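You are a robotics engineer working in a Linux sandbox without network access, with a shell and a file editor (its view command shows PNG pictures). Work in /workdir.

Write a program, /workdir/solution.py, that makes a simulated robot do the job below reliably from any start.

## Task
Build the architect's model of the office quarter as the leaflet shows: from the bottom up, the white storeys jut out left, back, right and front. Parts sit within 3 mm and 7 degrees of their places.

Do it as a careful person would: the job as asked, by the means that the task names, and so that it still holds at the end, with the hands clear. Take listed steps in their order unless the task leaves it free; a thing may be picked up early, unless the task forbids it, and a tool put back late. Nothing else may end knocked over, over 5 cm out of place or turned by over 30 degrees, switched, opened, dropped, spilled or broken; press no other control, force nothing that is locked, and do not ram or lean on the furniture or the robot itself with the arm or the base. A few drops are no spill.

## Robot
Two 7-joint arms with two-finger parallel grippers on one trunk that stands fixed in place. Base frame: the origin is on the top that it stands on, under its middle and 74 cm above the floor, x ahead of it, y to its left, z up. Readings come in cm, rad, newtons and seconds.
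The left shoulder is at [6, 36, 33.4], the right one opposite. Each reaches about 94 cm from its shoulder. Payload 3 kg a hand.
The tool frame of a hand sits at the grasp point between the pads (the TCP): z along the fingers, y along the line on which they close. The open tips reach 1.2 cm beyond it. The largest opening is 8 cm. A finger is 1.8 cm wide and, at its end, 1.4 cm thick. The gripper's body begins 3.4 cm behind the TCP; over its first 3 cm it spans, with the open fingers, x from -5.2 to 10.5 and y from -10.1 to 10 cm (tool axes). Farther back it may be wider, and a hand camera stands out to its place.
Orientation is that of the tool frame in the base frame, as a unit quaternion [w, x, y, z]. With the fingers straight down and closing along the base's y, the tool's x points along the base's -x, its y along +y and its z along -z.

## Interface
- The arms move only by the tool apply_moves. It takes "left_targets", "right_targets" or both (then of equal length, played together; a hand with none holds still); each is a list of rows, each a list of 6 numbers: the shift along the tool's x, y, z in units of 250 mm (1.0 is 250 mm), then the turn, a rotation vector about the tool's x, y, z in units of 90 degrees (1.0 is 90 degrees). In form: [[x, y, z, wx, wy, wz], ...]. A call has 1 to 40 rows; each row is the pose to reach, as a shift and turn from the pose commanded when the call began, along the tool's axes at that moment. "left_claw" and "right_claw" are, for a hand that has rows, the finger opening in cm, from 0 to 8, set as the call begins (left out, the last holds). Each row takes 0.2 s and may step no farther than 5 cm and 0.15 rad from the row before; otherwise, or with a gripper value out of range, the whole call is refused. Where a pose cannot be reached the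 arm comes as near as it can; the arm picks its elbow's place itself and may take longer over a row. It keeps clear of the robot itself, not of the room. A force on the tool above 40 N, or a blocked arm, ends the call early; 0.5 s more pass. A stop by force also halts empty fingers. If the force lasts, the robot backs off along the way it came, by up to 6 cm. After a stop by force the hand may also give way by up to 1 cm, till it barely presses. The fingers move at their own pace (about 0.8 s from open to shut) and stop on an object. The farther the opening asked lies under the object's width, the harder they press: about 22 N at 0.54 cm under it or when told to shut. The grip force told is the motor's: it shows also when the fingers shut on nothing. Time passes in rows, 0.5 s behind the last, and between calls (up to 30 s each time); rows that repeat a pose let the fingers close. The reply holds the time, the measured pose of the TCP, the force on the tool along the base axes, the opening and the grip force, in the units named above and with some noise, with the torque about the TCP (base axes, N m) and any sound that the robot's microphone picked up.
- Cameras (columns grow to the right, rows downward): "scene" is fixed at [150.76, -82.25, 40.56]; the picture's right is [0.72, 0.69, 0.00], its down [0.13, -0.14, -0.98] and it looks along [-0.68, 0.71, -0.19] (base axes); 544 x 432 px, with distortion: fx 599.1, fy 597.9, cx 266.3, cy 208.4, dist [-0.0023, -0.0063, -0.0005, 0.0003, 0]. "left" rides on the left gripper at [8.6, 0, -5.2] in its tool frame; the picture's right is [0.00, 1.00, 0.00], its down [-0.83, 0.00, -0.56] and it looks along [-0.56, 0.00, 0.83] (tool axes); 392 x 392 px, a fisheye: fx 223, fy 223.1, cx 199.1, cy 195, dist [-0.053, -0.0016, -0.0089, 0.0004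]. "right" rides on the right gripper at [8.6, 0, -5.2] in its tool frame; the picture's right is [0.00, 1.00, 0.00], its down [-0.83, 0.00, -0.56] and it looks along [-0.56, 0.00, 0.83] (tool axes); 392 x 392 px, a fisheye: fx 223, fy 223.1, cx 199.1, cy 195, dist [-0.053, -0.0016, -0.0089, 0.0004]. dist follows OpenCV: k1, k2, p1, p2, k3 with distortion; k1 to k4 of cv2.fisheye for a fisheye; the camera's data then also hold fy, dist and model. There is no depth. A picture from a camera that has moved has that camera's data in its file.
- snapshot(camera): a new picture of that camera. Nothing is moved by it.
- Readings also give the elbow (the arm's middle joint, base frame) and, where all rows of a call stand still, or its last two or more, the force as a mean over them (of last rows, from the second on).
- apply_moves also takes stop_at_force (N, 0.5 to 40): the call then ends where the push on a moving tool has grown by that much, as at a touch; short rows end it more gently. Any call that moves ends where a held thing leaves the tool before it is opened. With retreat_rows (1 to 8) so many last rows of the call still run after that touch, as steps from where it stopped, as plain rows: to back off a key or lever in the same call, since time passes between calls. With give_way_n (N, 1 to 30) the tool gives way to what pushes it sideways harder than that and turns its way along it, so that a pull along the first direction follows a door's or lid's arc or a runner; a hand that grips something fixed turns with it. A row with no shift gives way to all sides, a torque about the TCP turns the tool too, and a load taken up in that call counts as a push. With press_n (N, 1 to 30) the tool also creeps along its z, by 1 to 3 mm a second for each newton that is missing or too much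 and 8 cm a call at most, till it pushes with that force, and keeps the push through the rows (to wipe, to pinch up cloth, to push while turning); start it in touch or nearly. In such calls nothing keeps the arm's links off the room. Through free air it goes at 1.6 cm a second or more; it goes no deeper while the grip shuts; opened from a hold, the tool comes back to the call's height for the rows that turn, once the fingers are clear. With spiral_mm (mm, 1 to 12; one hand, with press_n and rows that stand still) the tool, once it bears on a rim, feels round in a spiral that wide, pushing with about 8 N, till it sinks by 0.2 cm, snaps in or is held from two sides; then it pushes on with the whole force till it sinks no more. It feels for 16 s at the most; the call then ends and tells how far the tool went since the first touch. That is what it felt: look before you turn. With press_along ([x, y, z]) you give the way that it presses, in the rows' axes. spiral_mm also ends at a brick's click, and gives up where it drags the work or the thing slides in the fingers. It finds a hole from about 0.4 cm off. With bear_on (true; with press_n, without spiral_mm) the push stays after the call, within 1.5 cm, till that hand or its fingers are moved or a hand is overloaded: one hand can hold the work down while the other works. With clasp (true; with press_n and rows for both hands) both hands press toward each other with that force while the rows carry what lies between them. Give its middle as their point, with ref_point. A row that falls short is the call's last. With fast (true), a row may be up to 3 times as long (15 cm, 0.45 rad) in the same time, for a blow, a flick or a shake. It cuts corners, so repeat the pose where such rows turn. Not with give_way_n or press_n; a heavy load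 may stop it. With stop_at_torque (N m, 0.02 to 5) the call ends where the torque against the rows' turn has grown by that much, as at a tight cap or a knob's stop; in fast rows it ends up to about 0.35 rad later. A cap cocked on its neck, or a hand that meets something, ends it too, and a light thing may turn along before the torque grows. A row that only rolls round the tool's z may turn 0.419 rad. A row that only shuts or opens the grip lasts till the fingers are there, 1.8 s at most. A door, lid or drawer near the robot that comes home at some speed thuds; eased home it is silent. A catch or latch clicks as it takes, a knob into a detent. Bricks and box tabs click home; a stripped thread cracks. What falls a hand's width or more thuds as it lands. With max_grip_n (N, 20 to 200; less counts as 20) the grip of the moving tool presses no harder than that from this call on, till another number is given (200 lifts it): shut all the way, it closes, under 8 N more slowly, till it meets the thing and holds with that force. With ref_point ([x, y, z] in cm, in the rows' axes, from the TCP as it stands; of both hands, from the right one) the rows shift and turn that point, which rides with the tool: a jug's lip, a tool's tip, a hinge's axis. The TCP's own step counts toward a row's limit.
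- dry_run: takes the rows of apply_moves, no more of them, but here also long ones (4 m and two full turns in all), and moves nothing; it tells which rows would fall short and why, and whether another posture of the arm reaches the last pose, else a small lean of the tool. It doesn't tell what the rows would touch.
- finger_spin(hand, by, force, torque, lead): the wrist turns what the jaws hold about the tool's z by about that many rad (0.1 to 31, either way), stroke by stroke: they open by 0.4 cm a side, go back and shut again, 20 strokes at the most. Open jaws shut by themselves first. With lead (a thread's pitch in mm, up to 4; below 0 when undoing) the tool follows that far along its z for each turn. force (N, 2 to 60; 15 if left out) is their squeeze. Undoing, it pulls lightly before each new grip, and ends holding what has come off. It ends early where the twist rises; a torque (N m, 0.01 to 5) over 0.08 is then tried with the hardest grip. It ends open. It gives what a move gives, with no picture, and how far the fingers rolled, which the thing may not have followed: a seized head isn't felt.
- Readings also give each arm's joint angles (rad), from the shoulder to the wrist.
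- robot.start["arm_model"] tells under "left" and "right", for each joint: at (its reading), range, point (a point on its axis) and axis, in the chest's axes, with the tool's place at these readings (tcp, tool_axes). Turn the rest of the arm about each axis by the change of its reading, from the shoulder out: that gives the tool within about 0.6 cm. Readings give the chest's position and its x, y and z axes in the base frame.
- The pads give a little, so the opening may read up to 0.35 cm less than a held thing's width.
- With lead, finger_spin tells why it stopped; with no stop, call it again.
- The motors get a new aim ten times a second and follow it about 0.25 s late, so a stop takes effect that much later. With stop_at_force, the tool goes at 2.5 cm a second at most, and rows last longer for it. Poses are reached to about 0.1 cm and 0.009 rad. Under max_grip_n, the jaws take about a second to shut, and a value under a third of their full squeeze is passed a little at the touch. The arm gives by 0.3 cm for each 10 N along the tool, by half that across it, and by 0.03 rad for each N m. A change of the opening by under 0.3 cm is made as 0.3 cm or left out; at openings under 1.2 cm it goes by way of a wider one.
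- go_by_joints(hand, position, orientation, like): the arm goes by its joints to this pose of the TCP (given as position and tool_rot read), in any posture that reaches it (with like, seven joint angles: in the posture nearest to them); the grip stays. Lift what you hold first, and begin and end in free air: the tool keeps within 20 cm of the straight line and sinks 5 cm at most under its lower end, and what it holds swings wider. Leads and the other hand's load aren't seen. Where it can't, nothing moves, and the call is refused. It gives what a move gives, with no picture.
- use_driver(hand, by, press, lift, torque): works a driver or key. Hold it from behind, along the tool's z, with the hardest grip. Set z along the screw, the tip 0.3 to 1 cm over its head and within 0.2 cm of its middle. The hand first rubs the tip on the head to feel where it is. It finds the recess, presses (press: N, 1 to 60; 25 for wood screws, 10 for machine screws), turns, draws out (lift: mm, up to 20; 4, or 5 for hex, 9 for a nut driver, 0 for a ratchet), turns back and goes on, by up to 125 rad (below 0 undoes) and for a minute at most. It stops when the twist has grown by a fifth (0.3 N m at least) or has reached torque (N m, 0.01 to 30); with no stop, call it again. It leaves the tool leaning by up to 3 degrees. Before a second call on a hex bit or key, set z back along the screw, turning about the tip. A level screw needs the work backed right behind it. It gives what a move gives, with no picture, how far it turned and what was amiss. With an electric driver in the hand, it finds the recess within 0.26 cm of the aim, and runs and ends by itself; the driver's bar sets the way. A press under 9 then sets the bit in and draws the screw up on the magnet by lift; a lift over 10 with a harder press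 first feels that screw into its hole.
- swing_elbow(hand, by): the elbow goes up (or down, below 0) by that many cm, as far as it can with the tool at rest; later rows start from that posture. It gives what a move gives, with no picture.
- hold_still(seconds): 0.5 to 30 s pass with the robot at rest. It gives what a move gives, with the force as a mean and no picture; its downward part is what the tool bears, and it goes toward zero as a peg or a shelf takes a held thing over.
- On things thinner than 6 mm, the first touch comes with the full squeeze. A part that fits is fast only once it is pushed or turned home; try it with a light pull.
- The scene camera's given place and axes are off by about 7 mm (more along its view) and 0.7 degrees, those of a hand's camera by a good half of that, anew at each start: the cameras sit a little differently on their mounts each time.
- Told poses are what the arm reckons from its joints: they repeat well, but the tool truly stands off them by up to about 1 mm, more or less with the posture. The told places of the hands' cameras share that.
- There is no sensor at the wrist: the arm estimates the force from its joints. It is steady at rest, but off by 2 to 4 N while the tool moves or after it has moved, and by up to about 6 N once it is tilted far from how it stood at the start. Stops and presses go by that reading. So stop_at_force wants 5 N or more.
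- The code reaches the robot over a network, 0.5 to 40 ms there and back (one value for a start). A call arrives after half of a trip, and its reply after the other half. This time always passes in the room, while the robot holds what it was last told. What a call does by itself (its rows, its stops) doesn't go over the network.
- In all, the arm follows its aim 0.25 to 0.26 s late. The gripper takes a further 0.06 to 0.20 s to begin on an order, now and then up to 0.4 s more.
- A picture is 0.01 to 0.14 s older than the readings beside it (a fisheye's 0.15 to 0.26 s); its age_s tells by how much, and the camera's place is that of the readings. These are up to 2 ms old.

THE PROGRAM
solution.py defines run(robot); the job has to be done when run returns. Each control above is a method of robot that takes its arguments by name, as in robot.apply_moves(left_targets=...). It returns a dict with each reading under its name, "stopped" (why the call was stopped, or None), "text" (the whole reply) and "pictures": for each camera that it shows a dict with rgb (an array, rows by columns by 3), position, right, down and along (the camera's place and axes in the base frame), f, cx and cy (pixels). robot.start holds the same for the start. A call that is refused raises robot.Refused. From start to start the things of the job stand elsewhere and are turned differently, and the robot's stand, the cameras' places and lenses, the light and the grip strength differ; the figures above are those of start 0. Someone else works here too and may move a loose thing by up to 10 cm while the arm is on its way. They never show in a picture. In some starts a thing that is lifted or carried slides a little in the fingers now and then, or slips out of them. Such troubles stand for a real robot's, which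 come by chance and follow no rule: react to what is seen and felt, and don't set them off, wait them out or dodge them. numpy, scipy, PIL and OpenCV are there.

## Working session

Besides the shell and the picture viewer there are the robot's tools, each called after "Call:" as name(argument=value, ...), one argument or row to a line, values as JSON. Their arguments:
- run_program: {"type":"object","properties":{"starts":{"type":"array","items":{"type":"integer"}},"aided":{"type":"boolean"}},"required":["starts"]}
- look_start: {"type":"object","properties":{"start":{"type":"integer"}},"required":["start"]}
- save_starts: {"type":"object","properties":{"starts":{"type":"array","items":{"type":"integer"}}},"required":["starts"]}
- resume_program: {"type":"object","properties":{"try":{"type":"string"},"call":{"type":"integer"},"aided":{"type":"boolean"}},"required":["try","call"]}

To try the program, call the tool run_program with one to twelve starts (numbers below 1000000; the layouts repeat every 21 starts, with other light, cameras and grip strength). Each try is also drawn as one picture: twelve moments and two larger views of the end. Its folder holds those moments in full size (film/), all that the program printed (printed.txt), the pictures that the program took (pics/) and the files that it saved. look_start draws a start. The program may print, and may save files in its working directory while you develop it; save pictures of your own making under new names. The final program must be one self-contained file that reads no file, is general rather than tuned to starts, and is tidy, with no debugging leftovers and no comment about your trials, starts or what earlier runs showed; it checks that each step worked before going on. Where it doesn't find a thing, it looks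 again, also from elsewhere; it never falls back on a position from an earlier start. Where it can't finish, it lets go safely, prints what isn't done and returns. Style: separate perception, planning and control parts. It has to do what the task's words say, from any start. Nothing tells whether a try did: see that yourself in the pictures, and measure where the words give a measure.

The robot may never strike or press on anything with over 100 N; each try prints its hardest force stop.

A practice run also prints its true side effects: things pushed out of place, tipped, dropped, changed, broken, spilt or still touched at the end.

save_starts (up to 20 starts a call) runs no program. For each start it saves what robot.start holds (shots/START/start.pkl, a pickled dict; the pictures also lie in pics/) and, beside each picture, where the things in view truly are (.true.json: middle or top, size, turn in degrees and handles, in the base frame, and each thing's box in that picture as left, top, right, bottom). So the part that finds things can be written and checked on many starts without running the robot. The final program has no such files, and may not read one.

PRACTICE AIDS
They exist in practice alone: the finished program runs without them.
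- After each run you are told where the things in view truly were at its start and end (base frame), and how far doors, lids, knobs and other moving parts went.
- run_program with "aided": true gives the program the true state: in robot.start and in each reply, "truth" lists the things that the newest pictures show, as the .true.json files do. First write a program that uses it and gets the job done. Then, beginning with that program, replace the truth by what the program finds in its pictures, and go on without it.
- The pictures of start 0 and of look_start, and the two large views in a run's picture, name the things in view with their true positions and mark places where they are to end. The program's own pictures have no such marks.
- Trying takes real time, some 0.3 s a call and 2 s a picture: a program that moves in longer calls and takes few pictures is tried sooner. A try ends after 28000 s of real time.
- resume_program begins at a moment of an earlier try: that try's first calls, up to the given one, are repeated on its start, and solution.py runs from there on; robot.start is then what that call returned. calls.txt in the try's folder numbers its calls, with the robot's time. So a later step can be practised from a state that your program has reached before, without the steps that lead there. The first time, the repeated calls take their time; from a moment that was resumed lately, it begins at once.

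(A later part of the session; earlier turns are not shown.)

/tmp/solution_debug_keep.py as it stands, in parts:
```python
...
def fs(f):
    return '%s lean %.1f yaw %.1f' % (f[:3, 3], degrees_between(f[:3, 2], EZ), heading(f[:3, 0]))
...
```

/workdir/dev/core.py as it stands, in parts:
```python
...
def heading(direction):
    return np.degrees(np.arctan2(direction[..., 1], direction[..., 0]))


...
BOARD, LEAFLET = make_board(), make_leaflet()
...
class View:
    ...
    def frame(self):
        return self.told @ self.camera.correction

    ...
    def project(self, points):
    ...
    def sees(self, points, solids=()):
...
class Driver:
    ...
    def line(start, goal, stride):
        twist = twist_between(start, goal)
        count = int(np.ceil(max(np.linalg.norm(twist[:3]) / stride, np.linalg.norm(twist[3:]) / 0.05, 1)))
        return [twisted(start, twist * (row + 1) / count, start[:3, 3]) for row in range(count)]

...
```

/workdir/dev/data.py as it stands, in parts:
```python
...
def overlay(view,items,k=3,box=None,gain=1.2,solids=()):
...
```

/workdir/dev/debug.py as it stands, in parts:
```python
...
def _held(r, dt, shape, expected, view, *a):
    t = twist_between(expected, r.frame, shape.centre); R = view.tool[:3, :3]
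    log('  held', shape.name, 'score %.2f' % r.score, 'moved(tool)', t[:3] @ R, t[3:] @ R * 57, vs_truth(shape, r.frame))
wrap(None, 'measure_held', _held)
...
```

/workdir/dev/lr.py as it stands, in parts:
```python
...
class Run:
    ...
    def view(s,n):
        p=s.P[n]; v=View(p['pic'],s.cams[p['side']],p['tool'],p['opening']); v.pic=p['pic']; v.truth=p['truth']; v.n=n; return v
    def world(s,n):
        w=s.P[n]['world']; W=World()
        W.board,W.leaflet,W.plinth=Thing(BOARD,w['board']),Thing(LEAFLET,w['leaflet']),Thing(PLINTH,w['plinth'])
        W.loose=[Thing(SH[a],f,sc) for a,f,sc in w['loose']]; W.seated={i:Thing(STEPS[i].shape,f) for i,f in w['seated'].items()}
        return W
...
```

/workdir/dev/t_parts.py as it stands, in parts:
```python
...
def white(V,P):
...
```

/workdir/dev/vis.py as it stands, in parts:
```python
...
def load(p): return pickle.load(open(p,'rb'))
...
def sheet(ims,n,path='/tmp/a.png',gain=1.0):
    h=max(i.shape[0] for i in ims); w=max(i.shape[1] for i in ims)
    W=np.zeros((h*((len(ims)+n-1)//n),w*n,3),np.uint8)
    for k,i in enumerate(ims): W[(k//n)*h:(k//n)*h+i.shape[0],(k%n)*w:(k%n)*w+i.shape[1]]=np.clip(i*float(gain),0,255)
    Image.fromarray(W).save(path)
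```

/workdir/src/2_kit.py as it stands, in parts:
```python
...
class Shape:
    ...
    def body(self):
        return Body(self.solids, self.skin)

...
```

```bash
cd /workdir/dev && cat > t_x.py <<'E'
import pickle,numpy as np
np.set_printoptions(precision=2,suppress=True,linewidth=200)
O=pickle.load(open('/tmp/held.pkl','rb'))
E=lambda e:e[0]+e[1]/25
from collections import defaultdict
S=defaultdict(list)
for o in O:
    if o['run'].strip('/') in ('012_start15','015_start35') and o['shape']=='spire' and not o['first'] and o['exp'][1]>5: continue
    k=1
    g=o['score'][k]/max(o['score'][0],.01); d=E(o['err'][k])-E(o['err'][0])
    if g>1.04 and abs(d)>0.15 and o['score'][k]>.154: S[o['shape']].append((g,d<0,o))
for s,L in S.items():
    print(s,sum(o['shape']==s for o in O))
    for g,good,o in sorted(L,key=lambda x:x[0]):
        if s in('tree','spire') and g<1.15: continue
        print('   %s g%.2f %.2f>%.2f sight %.0f w%.1f err %.2f/%.0f>%.2f/%.0f %s %s:%d'%('GOOD' if good else 'bad ',g,*o['score'][:2],o['sight'],o['w'],*o['err'][0],*o['err'][1],o['caller'][:6]+'1'*o['first'],o['run'].strip('/').replace('_start',':'),o['n']))
print('LARGE')
for o in O:
    b=max(range(2),key=lambda k:o['score'][k]*(1,1/1.15)[k]); g=o['score'][2]/max(o['score'][b],.01)
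    if g>1.3 and o['score'][b]<.26 and o['score'][2]>.154: print('   %s %s g%.2f %.2f>%.2f sight %.0f err %.2f/%.0f>%.2f/%.0f %s %s:%d'%(o['shape'],'GOOD' if E(o['err'][2])<E(o['err'][b]) else 'bad ',g,o['score'][b],o['score'][2],o['sight'],*o['err'][b],*o['err'][2],o['caller'][:6],o['run'].strip('/').replace('_start',':'),o['n']))
E
python3 t_x.py
```

```text
spire 107
   bad  g1.16 0.37>0.43 sight 58 w1.4 err 0.05/0>0.28/9 sight_1 012:9:108
   bad  g1.16 0.22>0.26 sight 21 w1.4 err 0.09/1>0.66/0 sight_1 015:31:220
   bad  g1.17 0.25>0.29 sight 23 w1.4 err 0.03/2>0.41/2 stands 015:37:114
   GOOD g1.17 0.19>0.23 sight 122 w1.4 err 1.43/72>1.33/59 put_do 012:9:136
   bad  g1.18 0.30>0.35 sight 60 w1.4 err 0.04/1>0.48/0 stands 015:39:109
   bad  g1.19 0.36>0.43 sight 36 w1.4 err 0.14/1>0.29/2 stands 015:28:131
   bad  g1.20 0.22>0.26 sight 23 w1.4 err 0.10/2>0.20/4 sight_1 015:37:113
   bad  g1.22 0.19>0.23 sight 32 w0.5 err 0.13/1>0.43/12 sight_1 015:36:112
   bad  g1.23 0.35>0.43 sight 19 w1.4 err 0.05/1>0.37/2 stands 011:10:148
   GOOD g1.23 0.31>0.38 sight 77 w1.4 err 0.94/13>1.00/2 sight_ 012:9:130
   GOOD g1.25 0.34>0.43 sight 93 w1.4 err 0.93/31>1.16/18 sight_ 012:9:131
   GOOD g1.25 0.23>0.29 sight 19 w0.5 err 0.56/52>0.21/38 stands 015:36:115
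   GOOD g1.28 0.25>0.32 sight 47 w1.4 err 0.88/68>0.97/52 stands 012:9:111
   GOOD g1.29 0.32>0.41 sight 95 w1.4 err 1.01/32>1.20/18 sight_ 012:9:133
   bad  g1.30 0.20>0.26 sight 19 w0.5 err 0.16/0>0.38/12 sight_1 015:35:173
   bad  g1.30 0.28>0.37 sight 61 w1.4 err 0.19/1>0.46/3 sight_1 012:15:175
   GOOD g1.31 0.29>0.37 sight 113 w1.4 err 1.38/60>1.35/57 sight_ 012:9:135
   GOOD g1.33 0.33>0.44 sight 94 w1.4 err 0.99/32>1.18/18 sight_ 012:9:132
   bad  g1.39 0.18>0.25 sight 62 w1.4 err 0.19/0>0.79/1 sight_1 012:9:128
   bad  g1.40 0.19>0.27 sight 32 w0.5 err 0.09/1>0.31/12 stands 015:36:113
   bad  g1.52 0.22>0.33 sight 66 w1.4 err 0.71/0>1.08/9 sight_ 012:9:129
   bad  g1.57 0.15>0.24 sight 19 w0.5 err 0.04/1>0.33/11 stands 015:35:174
footbridge 43
   bad  g1.05 0.38>0.40 sight 35 w2.0 err 0.13/0>0.62/9 sight_1 011:4:135
   bad  g1.08 0.38>0.41 sight 38 w2.0 err 0.07/0>0.68/10 sight_1 015:37:50
   bad  g1.12 0.31>0.34 sight 38 w2.0 err 0.19/0>0.29/3 sight_1 011:11:59
   bad  g1.13 0.37>0.42 sight 173 w7.2 err 0.16/2>0.46/2 hand_o1 015:29:76
   bad  g1.21 0.40>0.48 sight 30 w2.0 err 0.28/0>0.81/1 sight_ 015:37:53
   GOOD g2.52 0.22>0.55 sight 57 w2.0 err 0.40/0>0.04/0 sight_1 015:29:78
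wing floor 87
   GOOD g1.66 0.31>0.52 sight 58 w4.4 err 0.39/0>0.17/0 sight_1 012:17:53
   GOOD g2.30 0.25>0.57 sight 58 w4.4 err 0.32/1>0.15/0 sight_1 011:2:39
   GOOD g2.37 0.24>0.57 sight 55 w4.4 err 0.43/3>0.17/0 sight_ 015:21:42
   GOOD g5.78 0.10>0.60 sight 58 w4.4 err 0.42/1>0.07/0 sight_1 015:39:29
tree 167
   GOOD g1.15 0.39>0.44 sight 60 w2.3 err 0.35/6>0.15/0 sight_ 012:15:146
   bad  g1.15 0.40>0.46 sight 55 w2.3 err 0.15/0>0.27/8 sight_1 015:28:104
   bad  g1.16 0.32>0.37 sight 150 w0.5 err 0.32/5>0.78/3 hand_o1 012:15:91
   GOOD g1.16 0.32>0.38 sight 57 w2.7 err 0.28/5>0.13/4 put_do1 015:37:80
   bad  g1.17 0.41>0.48 sight 50 w2.3 err 0.22/0>0.29/10 sight_1 012:12:79
   bad  g1.17 0.34>0.39 sight 139 w2.3 err 0.13/1>0.52/3 put_do1 011:7:75
   bad  g1.17 0.30>0.35 sight 54 w2.3 err 0.04/0>0.27/10 stands 015:30:82
   bad  g1.19 0.29>0.34 sight 31 w2.3 err 0.45/5>0.66/18 sight_ 012:15:118
   bad  g1.21 0.32>0.39 sight 41 w2.3 err 0.25/1>0.24/11 stands 012:12:84
   bad  g1.23 0.25>0.31 sight 49 w2.3 err 0.05/0>0.33/12 stands 011:4:189
   GOOD g1.24 0.35>0.43 sight 52 w2.3 err 0.40/1>0.10/1 sight_1 011:7:82
   bad  g1.25 0.34>0.43 sight 38 w2.6 err 0.16/1>0.50/1 put_do1 012:16:112
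   GOOD g1.26 0.30>0.38 sight 54 w2.3 err 0.43/28>0.28/13 sight_ 012:12:83
   GOOD g1.27 0.36>0.45 sight 53 w2.3 err 0.38/1>0.08/1 sight_1 015:37:87
   bad  g1.29 0.29>0.37 sight 52 w2.3 err 0.06/0>0.37/12 stands 012:3:101
   GOOD g1.30 0.28>0.37 sight 150 w0.5 err 0.15/4>0.09/0 hand_o1 015:36:81
   bad  g1.31 0.31>0.41 sight 65 w2.3 err 0.17/1>0.28/9 sight_1 012:16:93
   bad  g1.32 0.31>0.41 sight 49 w2.3 err 0.17/1>0.43/12 stands 012:17:128
   bad  g1.32 0.16>0.21 sight 54 w2.3 err 0.08/1>0.63/0 stands 015:27:72
   bad  g1.33 0.27>0.35 sight 34 w2.3 err 0.20/0>0.47/4 stands 012:15:117
   bad  g1.36 0.16>0.22 sight 53 w2.3 err 0.09/1>0.53/2 stands 015:39:49
   GOOD g1.53 0.22>0.33 sight 31 w2.3 err 0.89/10>0.94/2 sight_ 012:16:97
   bad  g1.71 0.14>0.24 sight 68 w2.3 err 0.08/1>0.39/9 stands 012:5:115
   GOOD g1.73 0.25>0.44 sight 53 w2.3 err 0.24/1>0.08/1 sight_1 015:29:124
   GOOD g1.75 0.10>0.18 sight 74 w2.3 err 0.95/41>0.52/39 sight_ 012:15:116
   bad  g2.15 0.15>0.33 sight 56 w2.3 err 0.15/3>0.21/10 stands 015:28:105
   GOOD g2.56 0.13>0.33 sight 60 w2.3 err 0.89/36>0.39/27 stands 012:12:82
   bad  g3.09 0.11>0.34 sight 52 w2.3 err 0.20/2>0.23/6 stands 015:25:97
solar roof 36
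   GOOD g3.47 0.16>0.55 sight 54 w4.4 err 0.73/1>0.04/0 sight_1 012:14:42
storey 140
   GOOD g1.30 0.44>0.57 sight 65 w5.0 err 0.22/1>0.12/0 sight_1 015:35:143
   GOOD g1.33 0.24>0.32 sight 37 w5.0 err 0.30/3>0.11/1 sight_1 012:20:102
LARGE
   spire bad  g1.44 0.23>0.33 sight 59 err 0.07/1>1.86/50 stands 011:11:162
   spire bad  g1.33 0.24>0.32 sight 60 err 0.12/0>1.85/24 stands 011:4:218
   spire bad  g1.37 0.25>0.34 sight 59 err 0.07/0>1.82/26 stands 011:6:181
   tree GOOD g1.49 0.25>0.36 sight 70 err 0.46/10>0.19/7 sight_ 012:15:98
   tree GOOD g1.63 0.18>0.30 sight 74 err 0.52/39>0.22/0 sight_ 012:15:116
   tree GOOD g1.31 0.15>0.19 sight 75 err 1.21/59>0.92/11 stands 012:16:96
   spire bad  g1.31 0.25>0.33 sight 61 err 0.02/1>1.86/24 stands 012:19:142
   spire GOOD g1.75 0.22>0.38 sight 62 err 0.89/53>0.14/1 sight_ 012:9:112
   spire bad  g1.35 0.25>0.34 sight 62 err 0.79/1>1.32/19 sight_ 012:9:128
   spire bad  g1.43 0.26>0.37 sight 62 err 0.05/1>1.85/24 stands 012:9:157
```

```bash
cd /workdir && awk '/==== step 8/{f=1} /==== step 10/{f=0} f' runs/015_start31/log.txt | sed -E 's/^\[[0-9]* /[/; s/moved\(tool\)//; s/truth //; s/ +/ /g' | grep -E "====|pick|drop|PLAN|feel|TROUBLE|closed|track tree" | grep -v "feel.*load" | cut -c1-150 | awk '!s[$0]++' | head -64
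```

```text
[c251 p77] ==== step 8 tree 3
[c251 p77] PLAN tree cost 12.5 seats True 2.0s
 pick left c4.4 tcp [67.02 -1.5 2.38] lean 0 yaw 42 w0.5 o1.1 hold [-0.33 0. 0.95]
 drop right c0.4 tcp [37.4 6.33 5.42] lean 0 yaw 57 w2.3 o4.1 hold [-0. 0. 3.78] 
[c255 p78] track tree score 0.44 (was 0.45) seen 45 moved [ 0.01 -0.03 0. 0.04 0.2 1.33] d [-0.02 -0.1 0.05] tilt 90/90.1 dyaw -0.0
[c257 p78] feel False left to go [ 0.02 0.06 -0.01] F [-0.1 -0.9 2.5] 
[c258 p79] track tree score 0.37 (was 0.45) seen 73 moved [-0.05 -0.01 0. 0.49 -0.19 -0.56] d [-0.07 -0.1 0.05] tilt 90/89.6 dyaw -0.0
[c260 p79] feel True left to go [-0.03 0.05 -1.24] F [ 0.4 -1.4 1. ] 
[c261 p79] TROUBLE the hand met something on its way to the tree [68.13 -0.5 2.05]
[c278 p86] ==== step 8 tree 3
[c278 p86] PLAN tree cost 13.5 seats True 2.9s
 pick right c4.9 tcp [66.94 -1.46 2.7 ] lean 2 yaw 41 w0.5 o1.1 hold [-0.78 0. 0.95]
 drop left c1.1 tcp [37.39 6.38 5.36] lean 0 yaw -63 w2.3 o4.1 hold [-0. 0. 3.78] 
[c280 p87] track tree score 0.46 (was 0.36) seen 45 moved [-0.04 0. 0. -0.09 -0.18 -0.79] d [-0.12 -0.02 -0.03] tilt 90/88.2 dyaw 0.0
[c282 p87] feel False left to go [0.02 0.05 0.02] F [-0.2 0.1 1.5] 
[c283 p88] track tree score 0.39 (was 0.36) seen 77 moved [ 0. -0.01 0.01 -0.28 -0.01 0.17] d [-0.12 -0.02 -0.03] tilt 90/88.4 dyaw 0.0
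[c285 p88] feel True left to go [-0.06 0.03 -0.87] F [0.1 0.6 1. ] 
[c286 p88] TROUBLE the hand met something on its way to the tree [68.08 -0.42 1.97]
[c304 p95] ==== step 8 tree 3
[c304 p95] PLAN tree cost 13.6 seats True 2.6s
 pick left c5.2 tcp [66.6 -1.75 2.68] lean 2 yaw -139 w0.5 o1.6 hold [0.78 0. 0.5 ]
 drop right c1.3 tcp [37.45 6.31 5.33] lean 15 yaw 117 w2.3 o4.1 hold [-0.09 0. 3.77] 
[c307 p96] track tree score 0.40 (was 0.30) seen 46 moved [ 0.02 -0. 0.01 -0.26 0.31 -0.49] d [-0.05 -0.03 -0.02] tilt 90/88.5 dyaw -0.0
[c309 p96] feel False left to go [ 0. 0.03 -0.03] F [ 0.1 -1.9 0.2] 
[c310 p97] track tree score 0.42 (was 0.30) seen 91 moved [ 0.02 -0. 0.02 -0.39 0.45 0.27] d [-0.03 -0.03 0. ] tilt 90/89.1 dyaw 0.0
[c310 p97] TROUBLE the storey is not where it was [ 65.41 -18.36 2.46]
[c320 p101] track tree score 0.45 (was 0.30) seen 76 moved [-0.02 -0.01 0. 0.37 -0.4 -0.01] d [-0.06 -0.03 0. ] tilt 90/88.5 dyaw 0.0
[c327 p104] ==== step 8 tree 3
[c327 p104] PLAN tree cost 13.7 seats True 2.4s
 pick left c5.4 tcp [66.62 -1.75 2.73] lean 1 yaw -139 w0.5 o1.6 hold [0.78 0. 0.5 ]
[c330 p105] track tree score 0.38 (was 0.30) seen 46 moved [ 0.09 -0.06 0.01 -0.18 0.24 -0.72] d [ 0.03 -0.09 0.01] tilt 90/88.8 dyaw -0.0
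[c332 p105] feel False left to go [ 0.05 -0.02 -0.02] F [ 0.9 -1.3 1.8] 
[c333 p106] track tree score 0.37 (was 0.30) seen 91 moved [-0.06 0. 0.01 -0.15 0.03 0.66] d [-0.03 -0.09 0.02] tilt 90/89.0 dyaw -0.0
[c335 p106] feel True left to go [-0.01 0.09 -0.86] F [-1.2 -0.3 1.6] 
[c336 p106] TROUBLE the hand met something on its way to the tree [68.17 -0.49 2.02]
[c353 p113] ==== step 8 tree 3
[c353 p113] PLAN tree cost 14.4 seats True 1.8s
 pick left c7.0 tcp [66.61 -1.73 2.67] lean 2 yaw 41 w0.5 o1.6 hold [-0.78 0. 0.5 ]
 drop right c0.4 tcp [37.41 6.4 5.35] lean 0 yaw 57 w2.3 o4.1 hold [-0. 0. 3.78] 
[c357 p114] track tree score 0.42 (was 0.26) seen 44 moved [ 0.06 -0.03 0. 0.33 -0.12 0.16] d [-0.01 -0.03 -0.04] tilt 90/87.8 dyaw -0.0
[c359 p114] feel False left to go [-0.03 0.01 0.05] F [ 0.3 -1.1 -1.3] 
[c360 p115] track tree score 0.40 (was 0.26) seen 83 moved [-0.01 0. 0.01 0.3 -0.02 -0.42] d [-0.02 -0.02 -0.03] tilt 90/87.5 dyaw 0.0
[c362 p115] feel True left to go [ 0.13 0.02 -0.94] F [ 1.3 -0.8 0.3] 
[c363 p115] TROUBLE the hand met something on its way to the tree [68.18 -0.42 1.97]
[c380 p122] ==== step 8 tree 3
[c380 p122] PLAN tree cost 16.5 seats True 2.2s
 pick right c6.7 tcp [66.6 -1.74 2.74] lean 2 yaw -139 w0.5 o1.6 hold [0.78 0. 0.5 ]
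 drop left c1.0 tcp [37.46 6.31 5.34] lean 15 yaw -63 w2.3 o4.1 hold [0.09 0. 3.77] 
[c382 p123] track tree score 0.34 (was 0.22) seen 47 moved [ 0.05 0.01 0.01 -0.3 0.44 0.68] d [-0.03 -0. 0.02] tilt 90/88.9 dyaw 0.0
[c384 p123] feel False left to go [ 0. 0.01 -0.01] F [-0.6 0.1 1.1] 
[c385 p124] track tree score 0.37 (was 0.22) seen 93 moved [-0.02 0.03 0.02 -0.07 0.29 -1.16] d [-0.05 0.03 0.04] tilt 90/89.2 dyaw -0.0
[c387 p124] feel True left to go [ 0. -0.02 -0.78] F [-0.8 -0.1 2.4] 
[c388 p124] TROUBLE the hand met something on its way to the tree [68.15 -0.37 2.04]
[c406 p131] ==== step 8 tree 3
[c406 p131] PLAN tree cost 7.2 seats False 0.5s
 pick left c2.6 tcp [68.69 23.08 2.9 ] lean 0 yaw -7 w2.3 o4.1 hold [-0.71 0. 3.26]
 drop left c4.6 tcp [66.12 31.82 2.76] lean 15 yaw -60 w2.3 o4.1 hold [-0.71 0. 3.26]
[c406 p131] PLAN tree cost 7.2 seats False 1.8s
[c409 p132] track tree score 0.42 (was 0.42) seen 43 moved [ 0.02 0.07 0. 0.67 -0.34 3.71] far
[c411 p132] feel False left to go [-0.04 -0.05 -0.02] F [ 1. -0.9 0.4] 
[c412 p133] track tree score 0.44 (was 0.42) seen 83 moved [-0.04 0. 0. 0.03 -1.37 0.68] far
[c414 p133] feel False left to go [ 0.04 -0.03 -0.08] F [ 1.5 -1.5 0. ] 
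[c415 p133] closed True 2.14 30.9
[c423 p135] track tree score 0.54 (was 0.42) seen 42 moved [-0.05 0.1 -0. -0.03 -0.05 -0.28] far
```

```bash
cd /workdir/dev && cat > t_x.py <<'E'
from lr import *
r=Run('015_start31')
W=r.world(78); print(fs(W.board.frame) if 'fs' in dir() else W.board.frame[:3,3], heading(W.board.frame[:3,0]))
for so in W.board.body.solids: print(so.corners.min(0),so.corners.max(0))
ims=[]
for n in (77,78,96):
    W=r.world(n+1 if n!=78 else n); it=[(t.shape,t.frame) for t in W.loose+[W.board]]
    im=overlay(r.view(n),it,3,(90,130,310,350)); ims.append(im)
vis.sheet(ims,3)
E
OMP_NUM_THREADS=1 python3 t_x.py; sed -n 324,345p ../src/2_kit.py; grep -n "layout" ../runs/015_start31/log.txt | cut -c1-200
```

```text
[53.62  13.058  0.049] 89.645891602177
[ 37.443 -23.59   -0.005] [69.797 49.906  1.003]
[65.942  0.925  0.054] [66.9   25.932  2.478]
[65.143  0.931  0.053] [66.1   25.937  1.377]
[64.342  0.935  0.052] [65.3   25.941  2.476]
    return shape.finish()


def make_board():
    """The board that the kit lies on, with the rack for the trees and the spire. A slot stands for its holes."""
    shape = Shape("board", 1, 1.2)
    shape.add_box((-36.55, -15.95, 0), (36.75, 15.95, BOARD_TOP), "board")
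    shape.spacing = 0.6
    shape.add_box((-12.05, -13.2, BOARD_TOP), (12.95, -10.8, RACK_TOP), "rack")
    shape.finish()
    shape.solids[1:] = [Solid.box((-12.05, y - half, 0), (12.95, y + half, top)) for y, half, top in
                        [(-12.8, 0.4, RACK_TOP), (-12, 0.4, RACK_TOP - TREE_DEPTH), (-11.2, 0.4, RACK_TOP)]]
    return shape


def make_leaflet():
    """The leaflet on its stand, with its origin in the middle of its lower edge and z up its page."""
    shape = Shape("leaflet", 1, 1.2)
    shape.add_box((-21, 0, 0), (21, 0.4, 29.7), "paper", spots=False)
    shape.add_spots([(x, 0, z) for x in np.linspace(-20, 20, 9) for z in (0.6, 1.2)], -EY, "paper")
    shape.add_spots([(x, 0, z) for x in (-20.3, 20.3) for z in np.linspace(3, 24, 8)], -EY, "paper")
    shape.add_panel((12.08, 0, 4.45), EX * 4.38, EZ * 3.45, "plan", "paper")
5:[211 c58 p25] layout [53.62 13.06  0.05] lean 0.1 yaw 89.6 [29.5   7.4   0.64] lean 29.8 yaw 86.7Traceback (most recent call last):
  File "/workdir/dev/t_x.py", line 8, in <module>
    im=overlay(r.view(n),it,3,(90,130,310,350)); ims.append(im)
  File "/workdir/dev/data.py", line 23, in overlay
    x0,y0=(np.clip(c-r,0,392-2*r)*k).astype(int); im=im[y0:y0+2*r*k,x0:x0+2*r*k]
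    ^^^^^
TypeError: cannot unpack non-iterable numpy.int64 object
```

View /tmp/a.png

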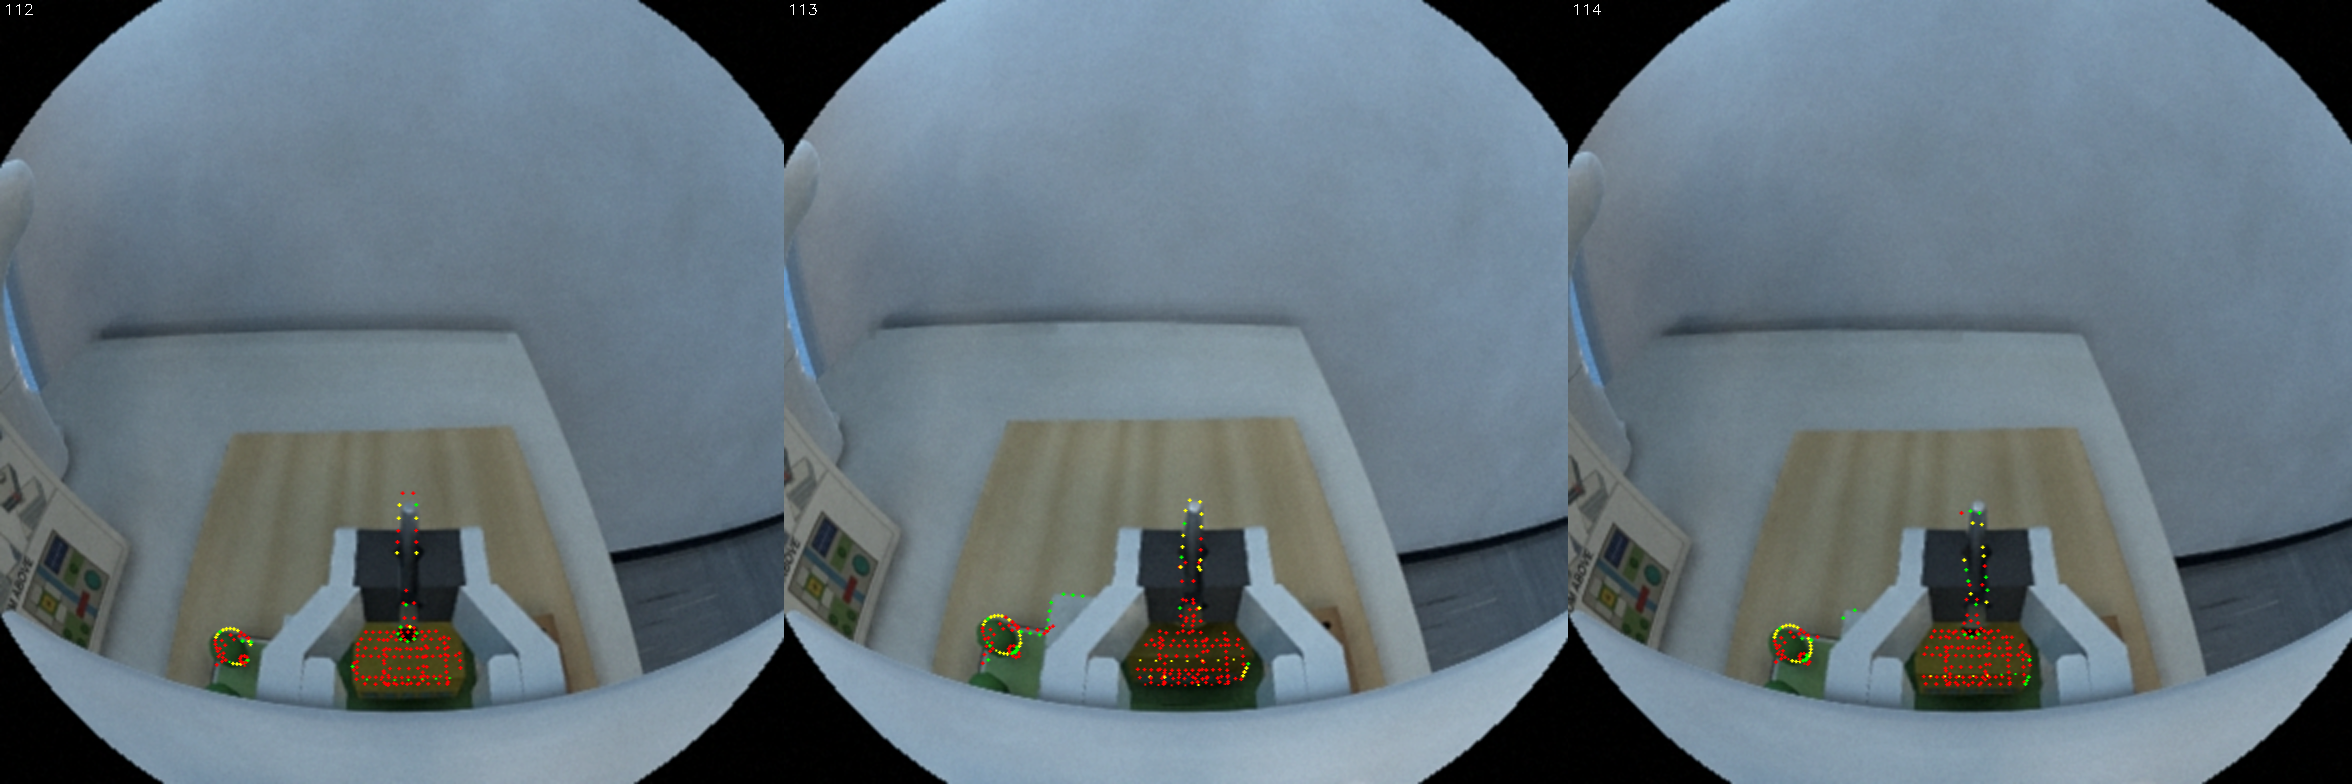

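```bash
cd /workdir/dev && sed -n 12,26p data.py | cut -c1-200; sed -i 's/overlay(r.view(n),it,3,(90,130,310,350))/overlay(r.view(n),it,2,(np.array([68,-.5,2]),110))/' t_x.py; OMP_NUM_THREADS=1 python3 t_x.py | tail -1
```

```text
    return v
def overlay(view,items,k=3,box=None,gain=1.2,solids=()):
    im=np.clip(vis.up(view.pic['rgb'],k)*gain,0,255).astype(np.uint8)
    for shape,frame in items:
        m=match_edges(shape,frame,view,solids,2)
        if m is None: continue
        for p,c,o,w in zip(view.project(m.points),m.clarity,m.offsets,m.weights):
            col=(0,255,0) if c>.3 and abs(o)<.7 else (255,255,0) if c>.3 else (255,0,0)
            cv2.circle(im,tuple(np.round(((p+.5)*k-.5)*4).astype(int)),5 if w>.4 else 2,col,-1,cv2.LINE_AA,2)
    if box is not None:
        c=view.project(np.array([box[0]]))[0]; r=box[1]
        x0,y0=(np.clip(c-r,0,392-2*r)*k).astype(int); im=im[y0:y0+2*r*k,x0:x0+2*r*k]
    return im
def survey(s,run='008'):
    cams={'left':Camera(),'right':Camera()}
[64.342  0.935  0.052] [65.3   25.941  2.476]
```

View /tmp/a.png

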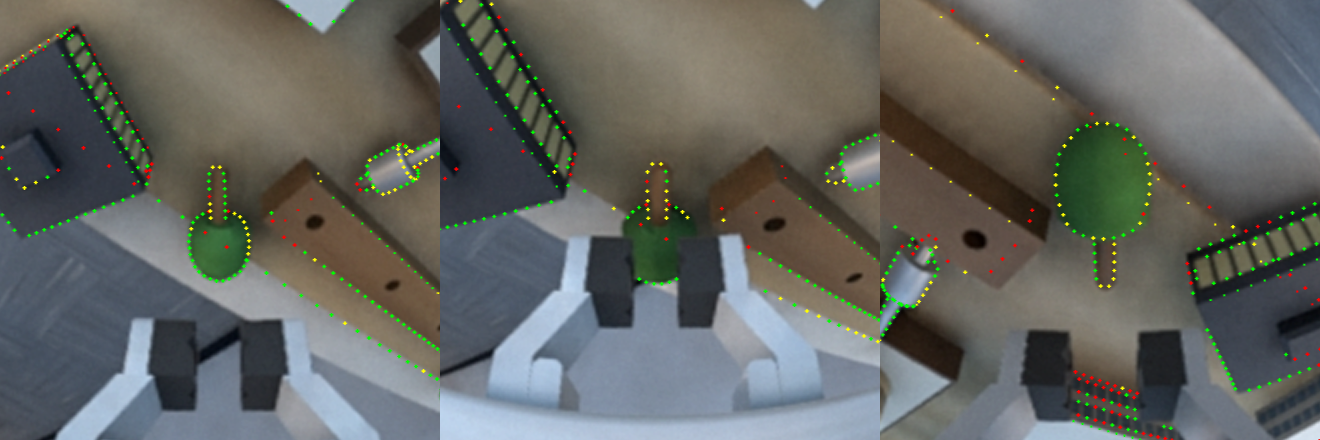

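```bash
cd /workdir && for d in runs/01[125]_*; do s=${d##*start}; echo "$((s%21)) ${d:5} $(grep -h "scan board" $d/log.txt | head -1 | sed -E 's/.*scan board//; s/lean [0-9.]+//; s/ +/ /g') | $(grep -h " layout" $d/log.txt | sed -E 's/.*layout//; s/lean [0-9.]+//; s/ +/ /g' | cut -c1-34)"; done | sort -n | cut -c1-110; cd dev; cat > t_x.py <<'E'
from lr import *
r=Run('015_start31'); W=r.world(40)
vis.sheet([overlay(r.view(n),[(BOARD,W.board.frame)],2) for n in (0,1)],2)
E
OMP_NUM_THREADS=1 python3 t_x.py
```

```text
0 011_start0  0.41 [53.94 13.09 0.02] yaw 90.4 1.4s |  [53.49 12.9 0.03] yaw 90.0 [33.8 
0 015_start21  0.31 [53.39 12.23 -0.01] yaw 89.9 1.2s |  [53.45 12.39 -0.02] yaw 90.1 [33.
1 011_start1  0.30 [53.99 12.65 0.05] yaw 89.9 1.1s |  [53.47 12.4 0.05] yaw 89.9 [32.27
2 011_start2  0.40 [53.07 13.15 0.02] yaw 90.7 1.3s |  [53.19 12.93 0. ] yaw 91.0 [30.77
3 011_start3  0.28 [53.63 11.54 0.01] yaw 90.3 1.4s |  [53.82 12.27 0.07] yaw 90.3 [32.5
3 012_start3  0.30 [53.72 11.57 0.03] yaw 90.2 2.1s |  [53.8 12.28 0.05] yaw 90.3 [32.5 
4 011_start4  0.30 [51.45 15.45 0.01] yaw 88.9 1.5s |  [51.95 15.62 0.04] yaw 88.8 [30.9
4 015_start25  0.34 [51.93 15.9 -0.01] yaw 88.8 1.3s |  [51.94 15.65 -0.03] yaw 88.9 [30.
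5 011_start5  0.34 [52.68 11.61 -0.01] yaw 89.4 1.1s |  [52.89 11.66 0.08] yaw 89.3 [31.3
5 012_start5  0.34 [52.67 11.31 -0.01] yaw 89.4 1.9s |  [52.89 11.66 0.08] yaw 89.4 [31.3
6 011_start6  0.36 [53.63 12.87 -0.03] yaw 90.1 1.1s |  [53.53 12.99 0. ] yaw 89.9 [29.82
6 015_start27  0.29 [53.84 12.15 0. ] yaw 89.9 1.4s |  [53.45 12.42 0.02] yaw 90.0 [29.7
7 011_start7  0.41 [53.29 12.41 -0. ] yaw 90.2 1.7s |  [53.5 12.42 0.08] yaw 90.1 [29.5 
7 015_start28  0.33 [53.85 12.17 0.01] yaw 90.1 1.2s |  [53.49 12.35 0.09] yaw 90.0 [29.4
8 011_start8  0.36 [48.6 17.72 -0.01] yaw 90.9 1.3s |  [48.62 18.18 0.03] yaw 90.9 [30.1
8 015_start29  0.36 [48.94 18.18 0. ] yaw 90.9 1.3s |  [48.63 18.23 -0.03] yaw 90.9 [29.
9 011_start9  0.39 [53.85 8.4 0.01] yaw 87.7 1.5s |  [53.69 8.05 0.07] yaw 87.7 [33.7 
9 012_start9  0.39 [53.84 8.38 0. ] yaw 87.6 1.9s |  [53.69 8.07 0.06] yaw 87.7 [33.7 
9 015_start30  0.29 [53.98 7.68 -0. ] yaw 87.5 1.3s |  [53.65 7.49 -0.02] yaw 87.7 [33.6
10 011_start10  0.32 [53.61 12.59 0. ] yaw 89.5 1.1s |  [53.57 12.49 -0.01] yaw 89.7 [28.
10 015_start31  0.24 [53.55 12.89 0. ] yaw 89.0 1.3s |  [53.62 13.06 0.05] yaw 89.6 [29.5
11 011_start11  0.30 [53.53 12.98 0. ] yaw 89.6 1.1s |  [53.45 12.97 -0.03] yaw 90.0 [34.
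12 012_start12  0.26 [52.79 10.22 -0. ] yaw 90.1 2.3s |  [52.93 10.48 0. ] yaw 90.0 [30.33
13 012_start13  0.39 [53.25 13.11 -0.01] yaw 89.9 2.2s |  [53.43 12.98 -0. ] yaw 90.1 [32.0
14 012_start14  0.33 [53.17 11.59 -0.02] yaw 90.4 1.8s |  [53.42 11.6 0.04] yaw 90.2 [30.32
14 015_start35  0.32 [53.36 11.25 -0.03] yaw 90.2 1.0s |  [53.4 11.54 0.05] yaw 90.2 [30.33
15 012_start15  0.27 [53.3 9.68 -0. ] yaw 92.9 2.0s |  [53.35 9.81 0.02] yaw 93.3 [30.17
15 015_start36  0.29 [53.39 10.42 -0.01] yaw 93.3 1.0s |  [53.26 10.4 0.01] yaw 93.5 [30.12
16 012_start16  0.34 [52.72 15.05 -0.01] yaw 89.9 1.9s |  [52.76 15.02 0.06] yaw 90.0 [30.2
16 015_start37  0.33 [52.72 14.65 -0. ] yaw 90.0 0.9s |  [52.83 14.98 -0.01] yaw 89.9 [30.
17 012_start17  0.29 [53.55 12.29 0.01] yaw 89.3 1.9s |  [53.53 12.35 0.06] yaw 89.9 [34.0
17 015_start38  0.41 [53.6 12.56 -0.02] yaw 89.8 1.0s |  [53.45 12.41 0. ] yaw 90.0 [34.55
18 012_start18  0.27 [53.17 15.51 0.01] yaw 89.2 1.8s |  [53.46 15.46 0.05] yaw 89.9 [32.6
18 015_start39  0.35 [53.81 12.72 0.01] yaw 90.0 1.3s |  [53.47 12.46 0.04] yaw 90.0 [33.1
19 012_start19  0.37 [53.37 12.82 0.02] yaw 89.8 2.2s |  [53.5 12.42 0.02] yaw 90.0 [33.06
20 012_start20  0.33 [53.73 8.4 0.03] yaw 88.6 1.6s |  [53.74 8.61 0.11] yaw 88.6 [31.58
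```

View /tmp/a.png

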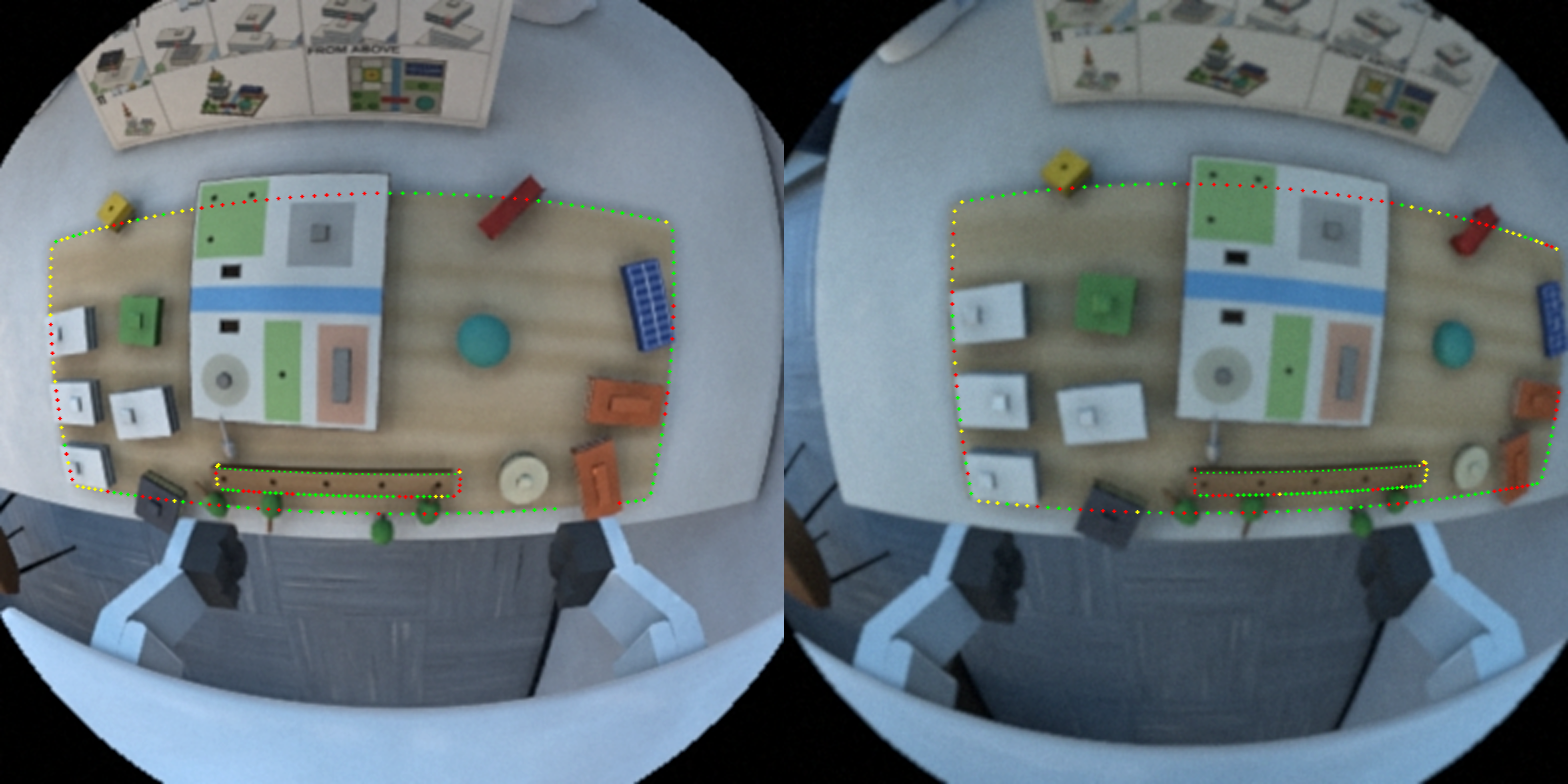

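```bash
cd /workdir/dev && cat > t_x.py <<'E'
from lr import *
runs=['011_start0','015_start21','011_start1','011_start6','015_start27','011_start7','015_start28','011_start11','012_start13','012_start17','015_start38','012_start18','015_start39','012_start19']
def rect(z,xs,ys):
    X,Y=np.meshgrid(xs,ys,indexing='ij'); pts=np.c_[X.ravel(),Y.ravel(),np.full(X.size,z)]; A=[]
    for r,views,sol in D:
        for v in views:
            ok=(np.linalg.norm(pts-v.eye,axis=1)<27)&v.sees(pts,sol)
            if ok.sum()<50: continue
            px=v.project(pts).astype(np.float32).reshape(*X.shape,2); im=cv2.remap(v.pic['rgb'].astype(np.float32),px[...,0],px[...,1],cv2.INTER_LINEAR)
            im/=np.exp(v.camera.white[0]-5.15); im[~ok.reshape(X.shape)]=np.nan; A.append(im)
    return np.nan_to_num(np.nanmedian(A,0))
D=[]
for n in runs:
    r=Run(n); N=next(n for n,p in enumerate(r.P) if 'survey' not in p['caller']); W=r.world(N)
    D.append((r,[r.view(k) for k in range(2,N)],[s for t in W.loose for s in t.body.solids]))
import warnings; warnings.simplefilter('ignore')
ims=[]
for z,x0,y0 in ((0.9,36,-26.5),(0.9,36,47),(2.4,63,-2.2),(2.4,63,22.8)):
    xs,ys=np.arange(x0,x0+6,.05),np.arange(y0,y0+5,.05); im=rect(z,xs,ys)
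    prof=im[(slice(50,110) if z<1 else slice(40,70))].mean(0); g=np.linalg.norm(np.diff(cv2.GaussianBlur(prof[None],(0,0),1)[0],axis=0),axis=1)
    pk=[i for i in range(1,len(g)-1) if g[i]>g[i-1] and g[i]>=g[i+1] and g[i]>.35*g.max()]; print(z,[('%.2f'%(ys[i]+.025),'%.1f'%g[i]) for i in pk])
    im=cv2.resize(np.clip(im*1.3,0,255).astype(np.uint8),None,fx=3,fy=3)
    for y in range(int(np.ceil(y0)),int(y0+5)+1): u=int((y-y0)/.05*3); cv2.line(im,(u,0),(u,12),(255,0,0)); cv2.putText(im,str(y),(u,24),0,.4,(255,0,0))
    for x in range(x0,x0+6): u=int((x-x0)/.05*3); cv2.line(im,(0,u),(12,u),(255,0,0)); cv2.putText(im,str(x),(12,u+4),0,.4,(255,0,0))
    ims.append(im)
vis.sheet(ims,4)
E
OMP_NUM_THREADS=1 python3 t_x.py; grep -n "BOARD_TOP\b.*=\|RACK_TOP.*=" ../src/2_kit.py | head -3
```

```text
0.9 [('-24.57', '3.2'), ('-24.17', '4.1')]
0.9 [('49.67', '5.5'), ('49.92', '3.8'), ('50.47', '2.8')]
2.4 [('0.12', '4.5'), ('1.52', '8.6'), ('2.07', '8.8')]
2.4 [('23.53', '8.8'), ('24.08', '8.2')]
176:BOARD_TOP, RACK_TOP, PLINTH_TOP = 0.9, 2.4, 1.8
```

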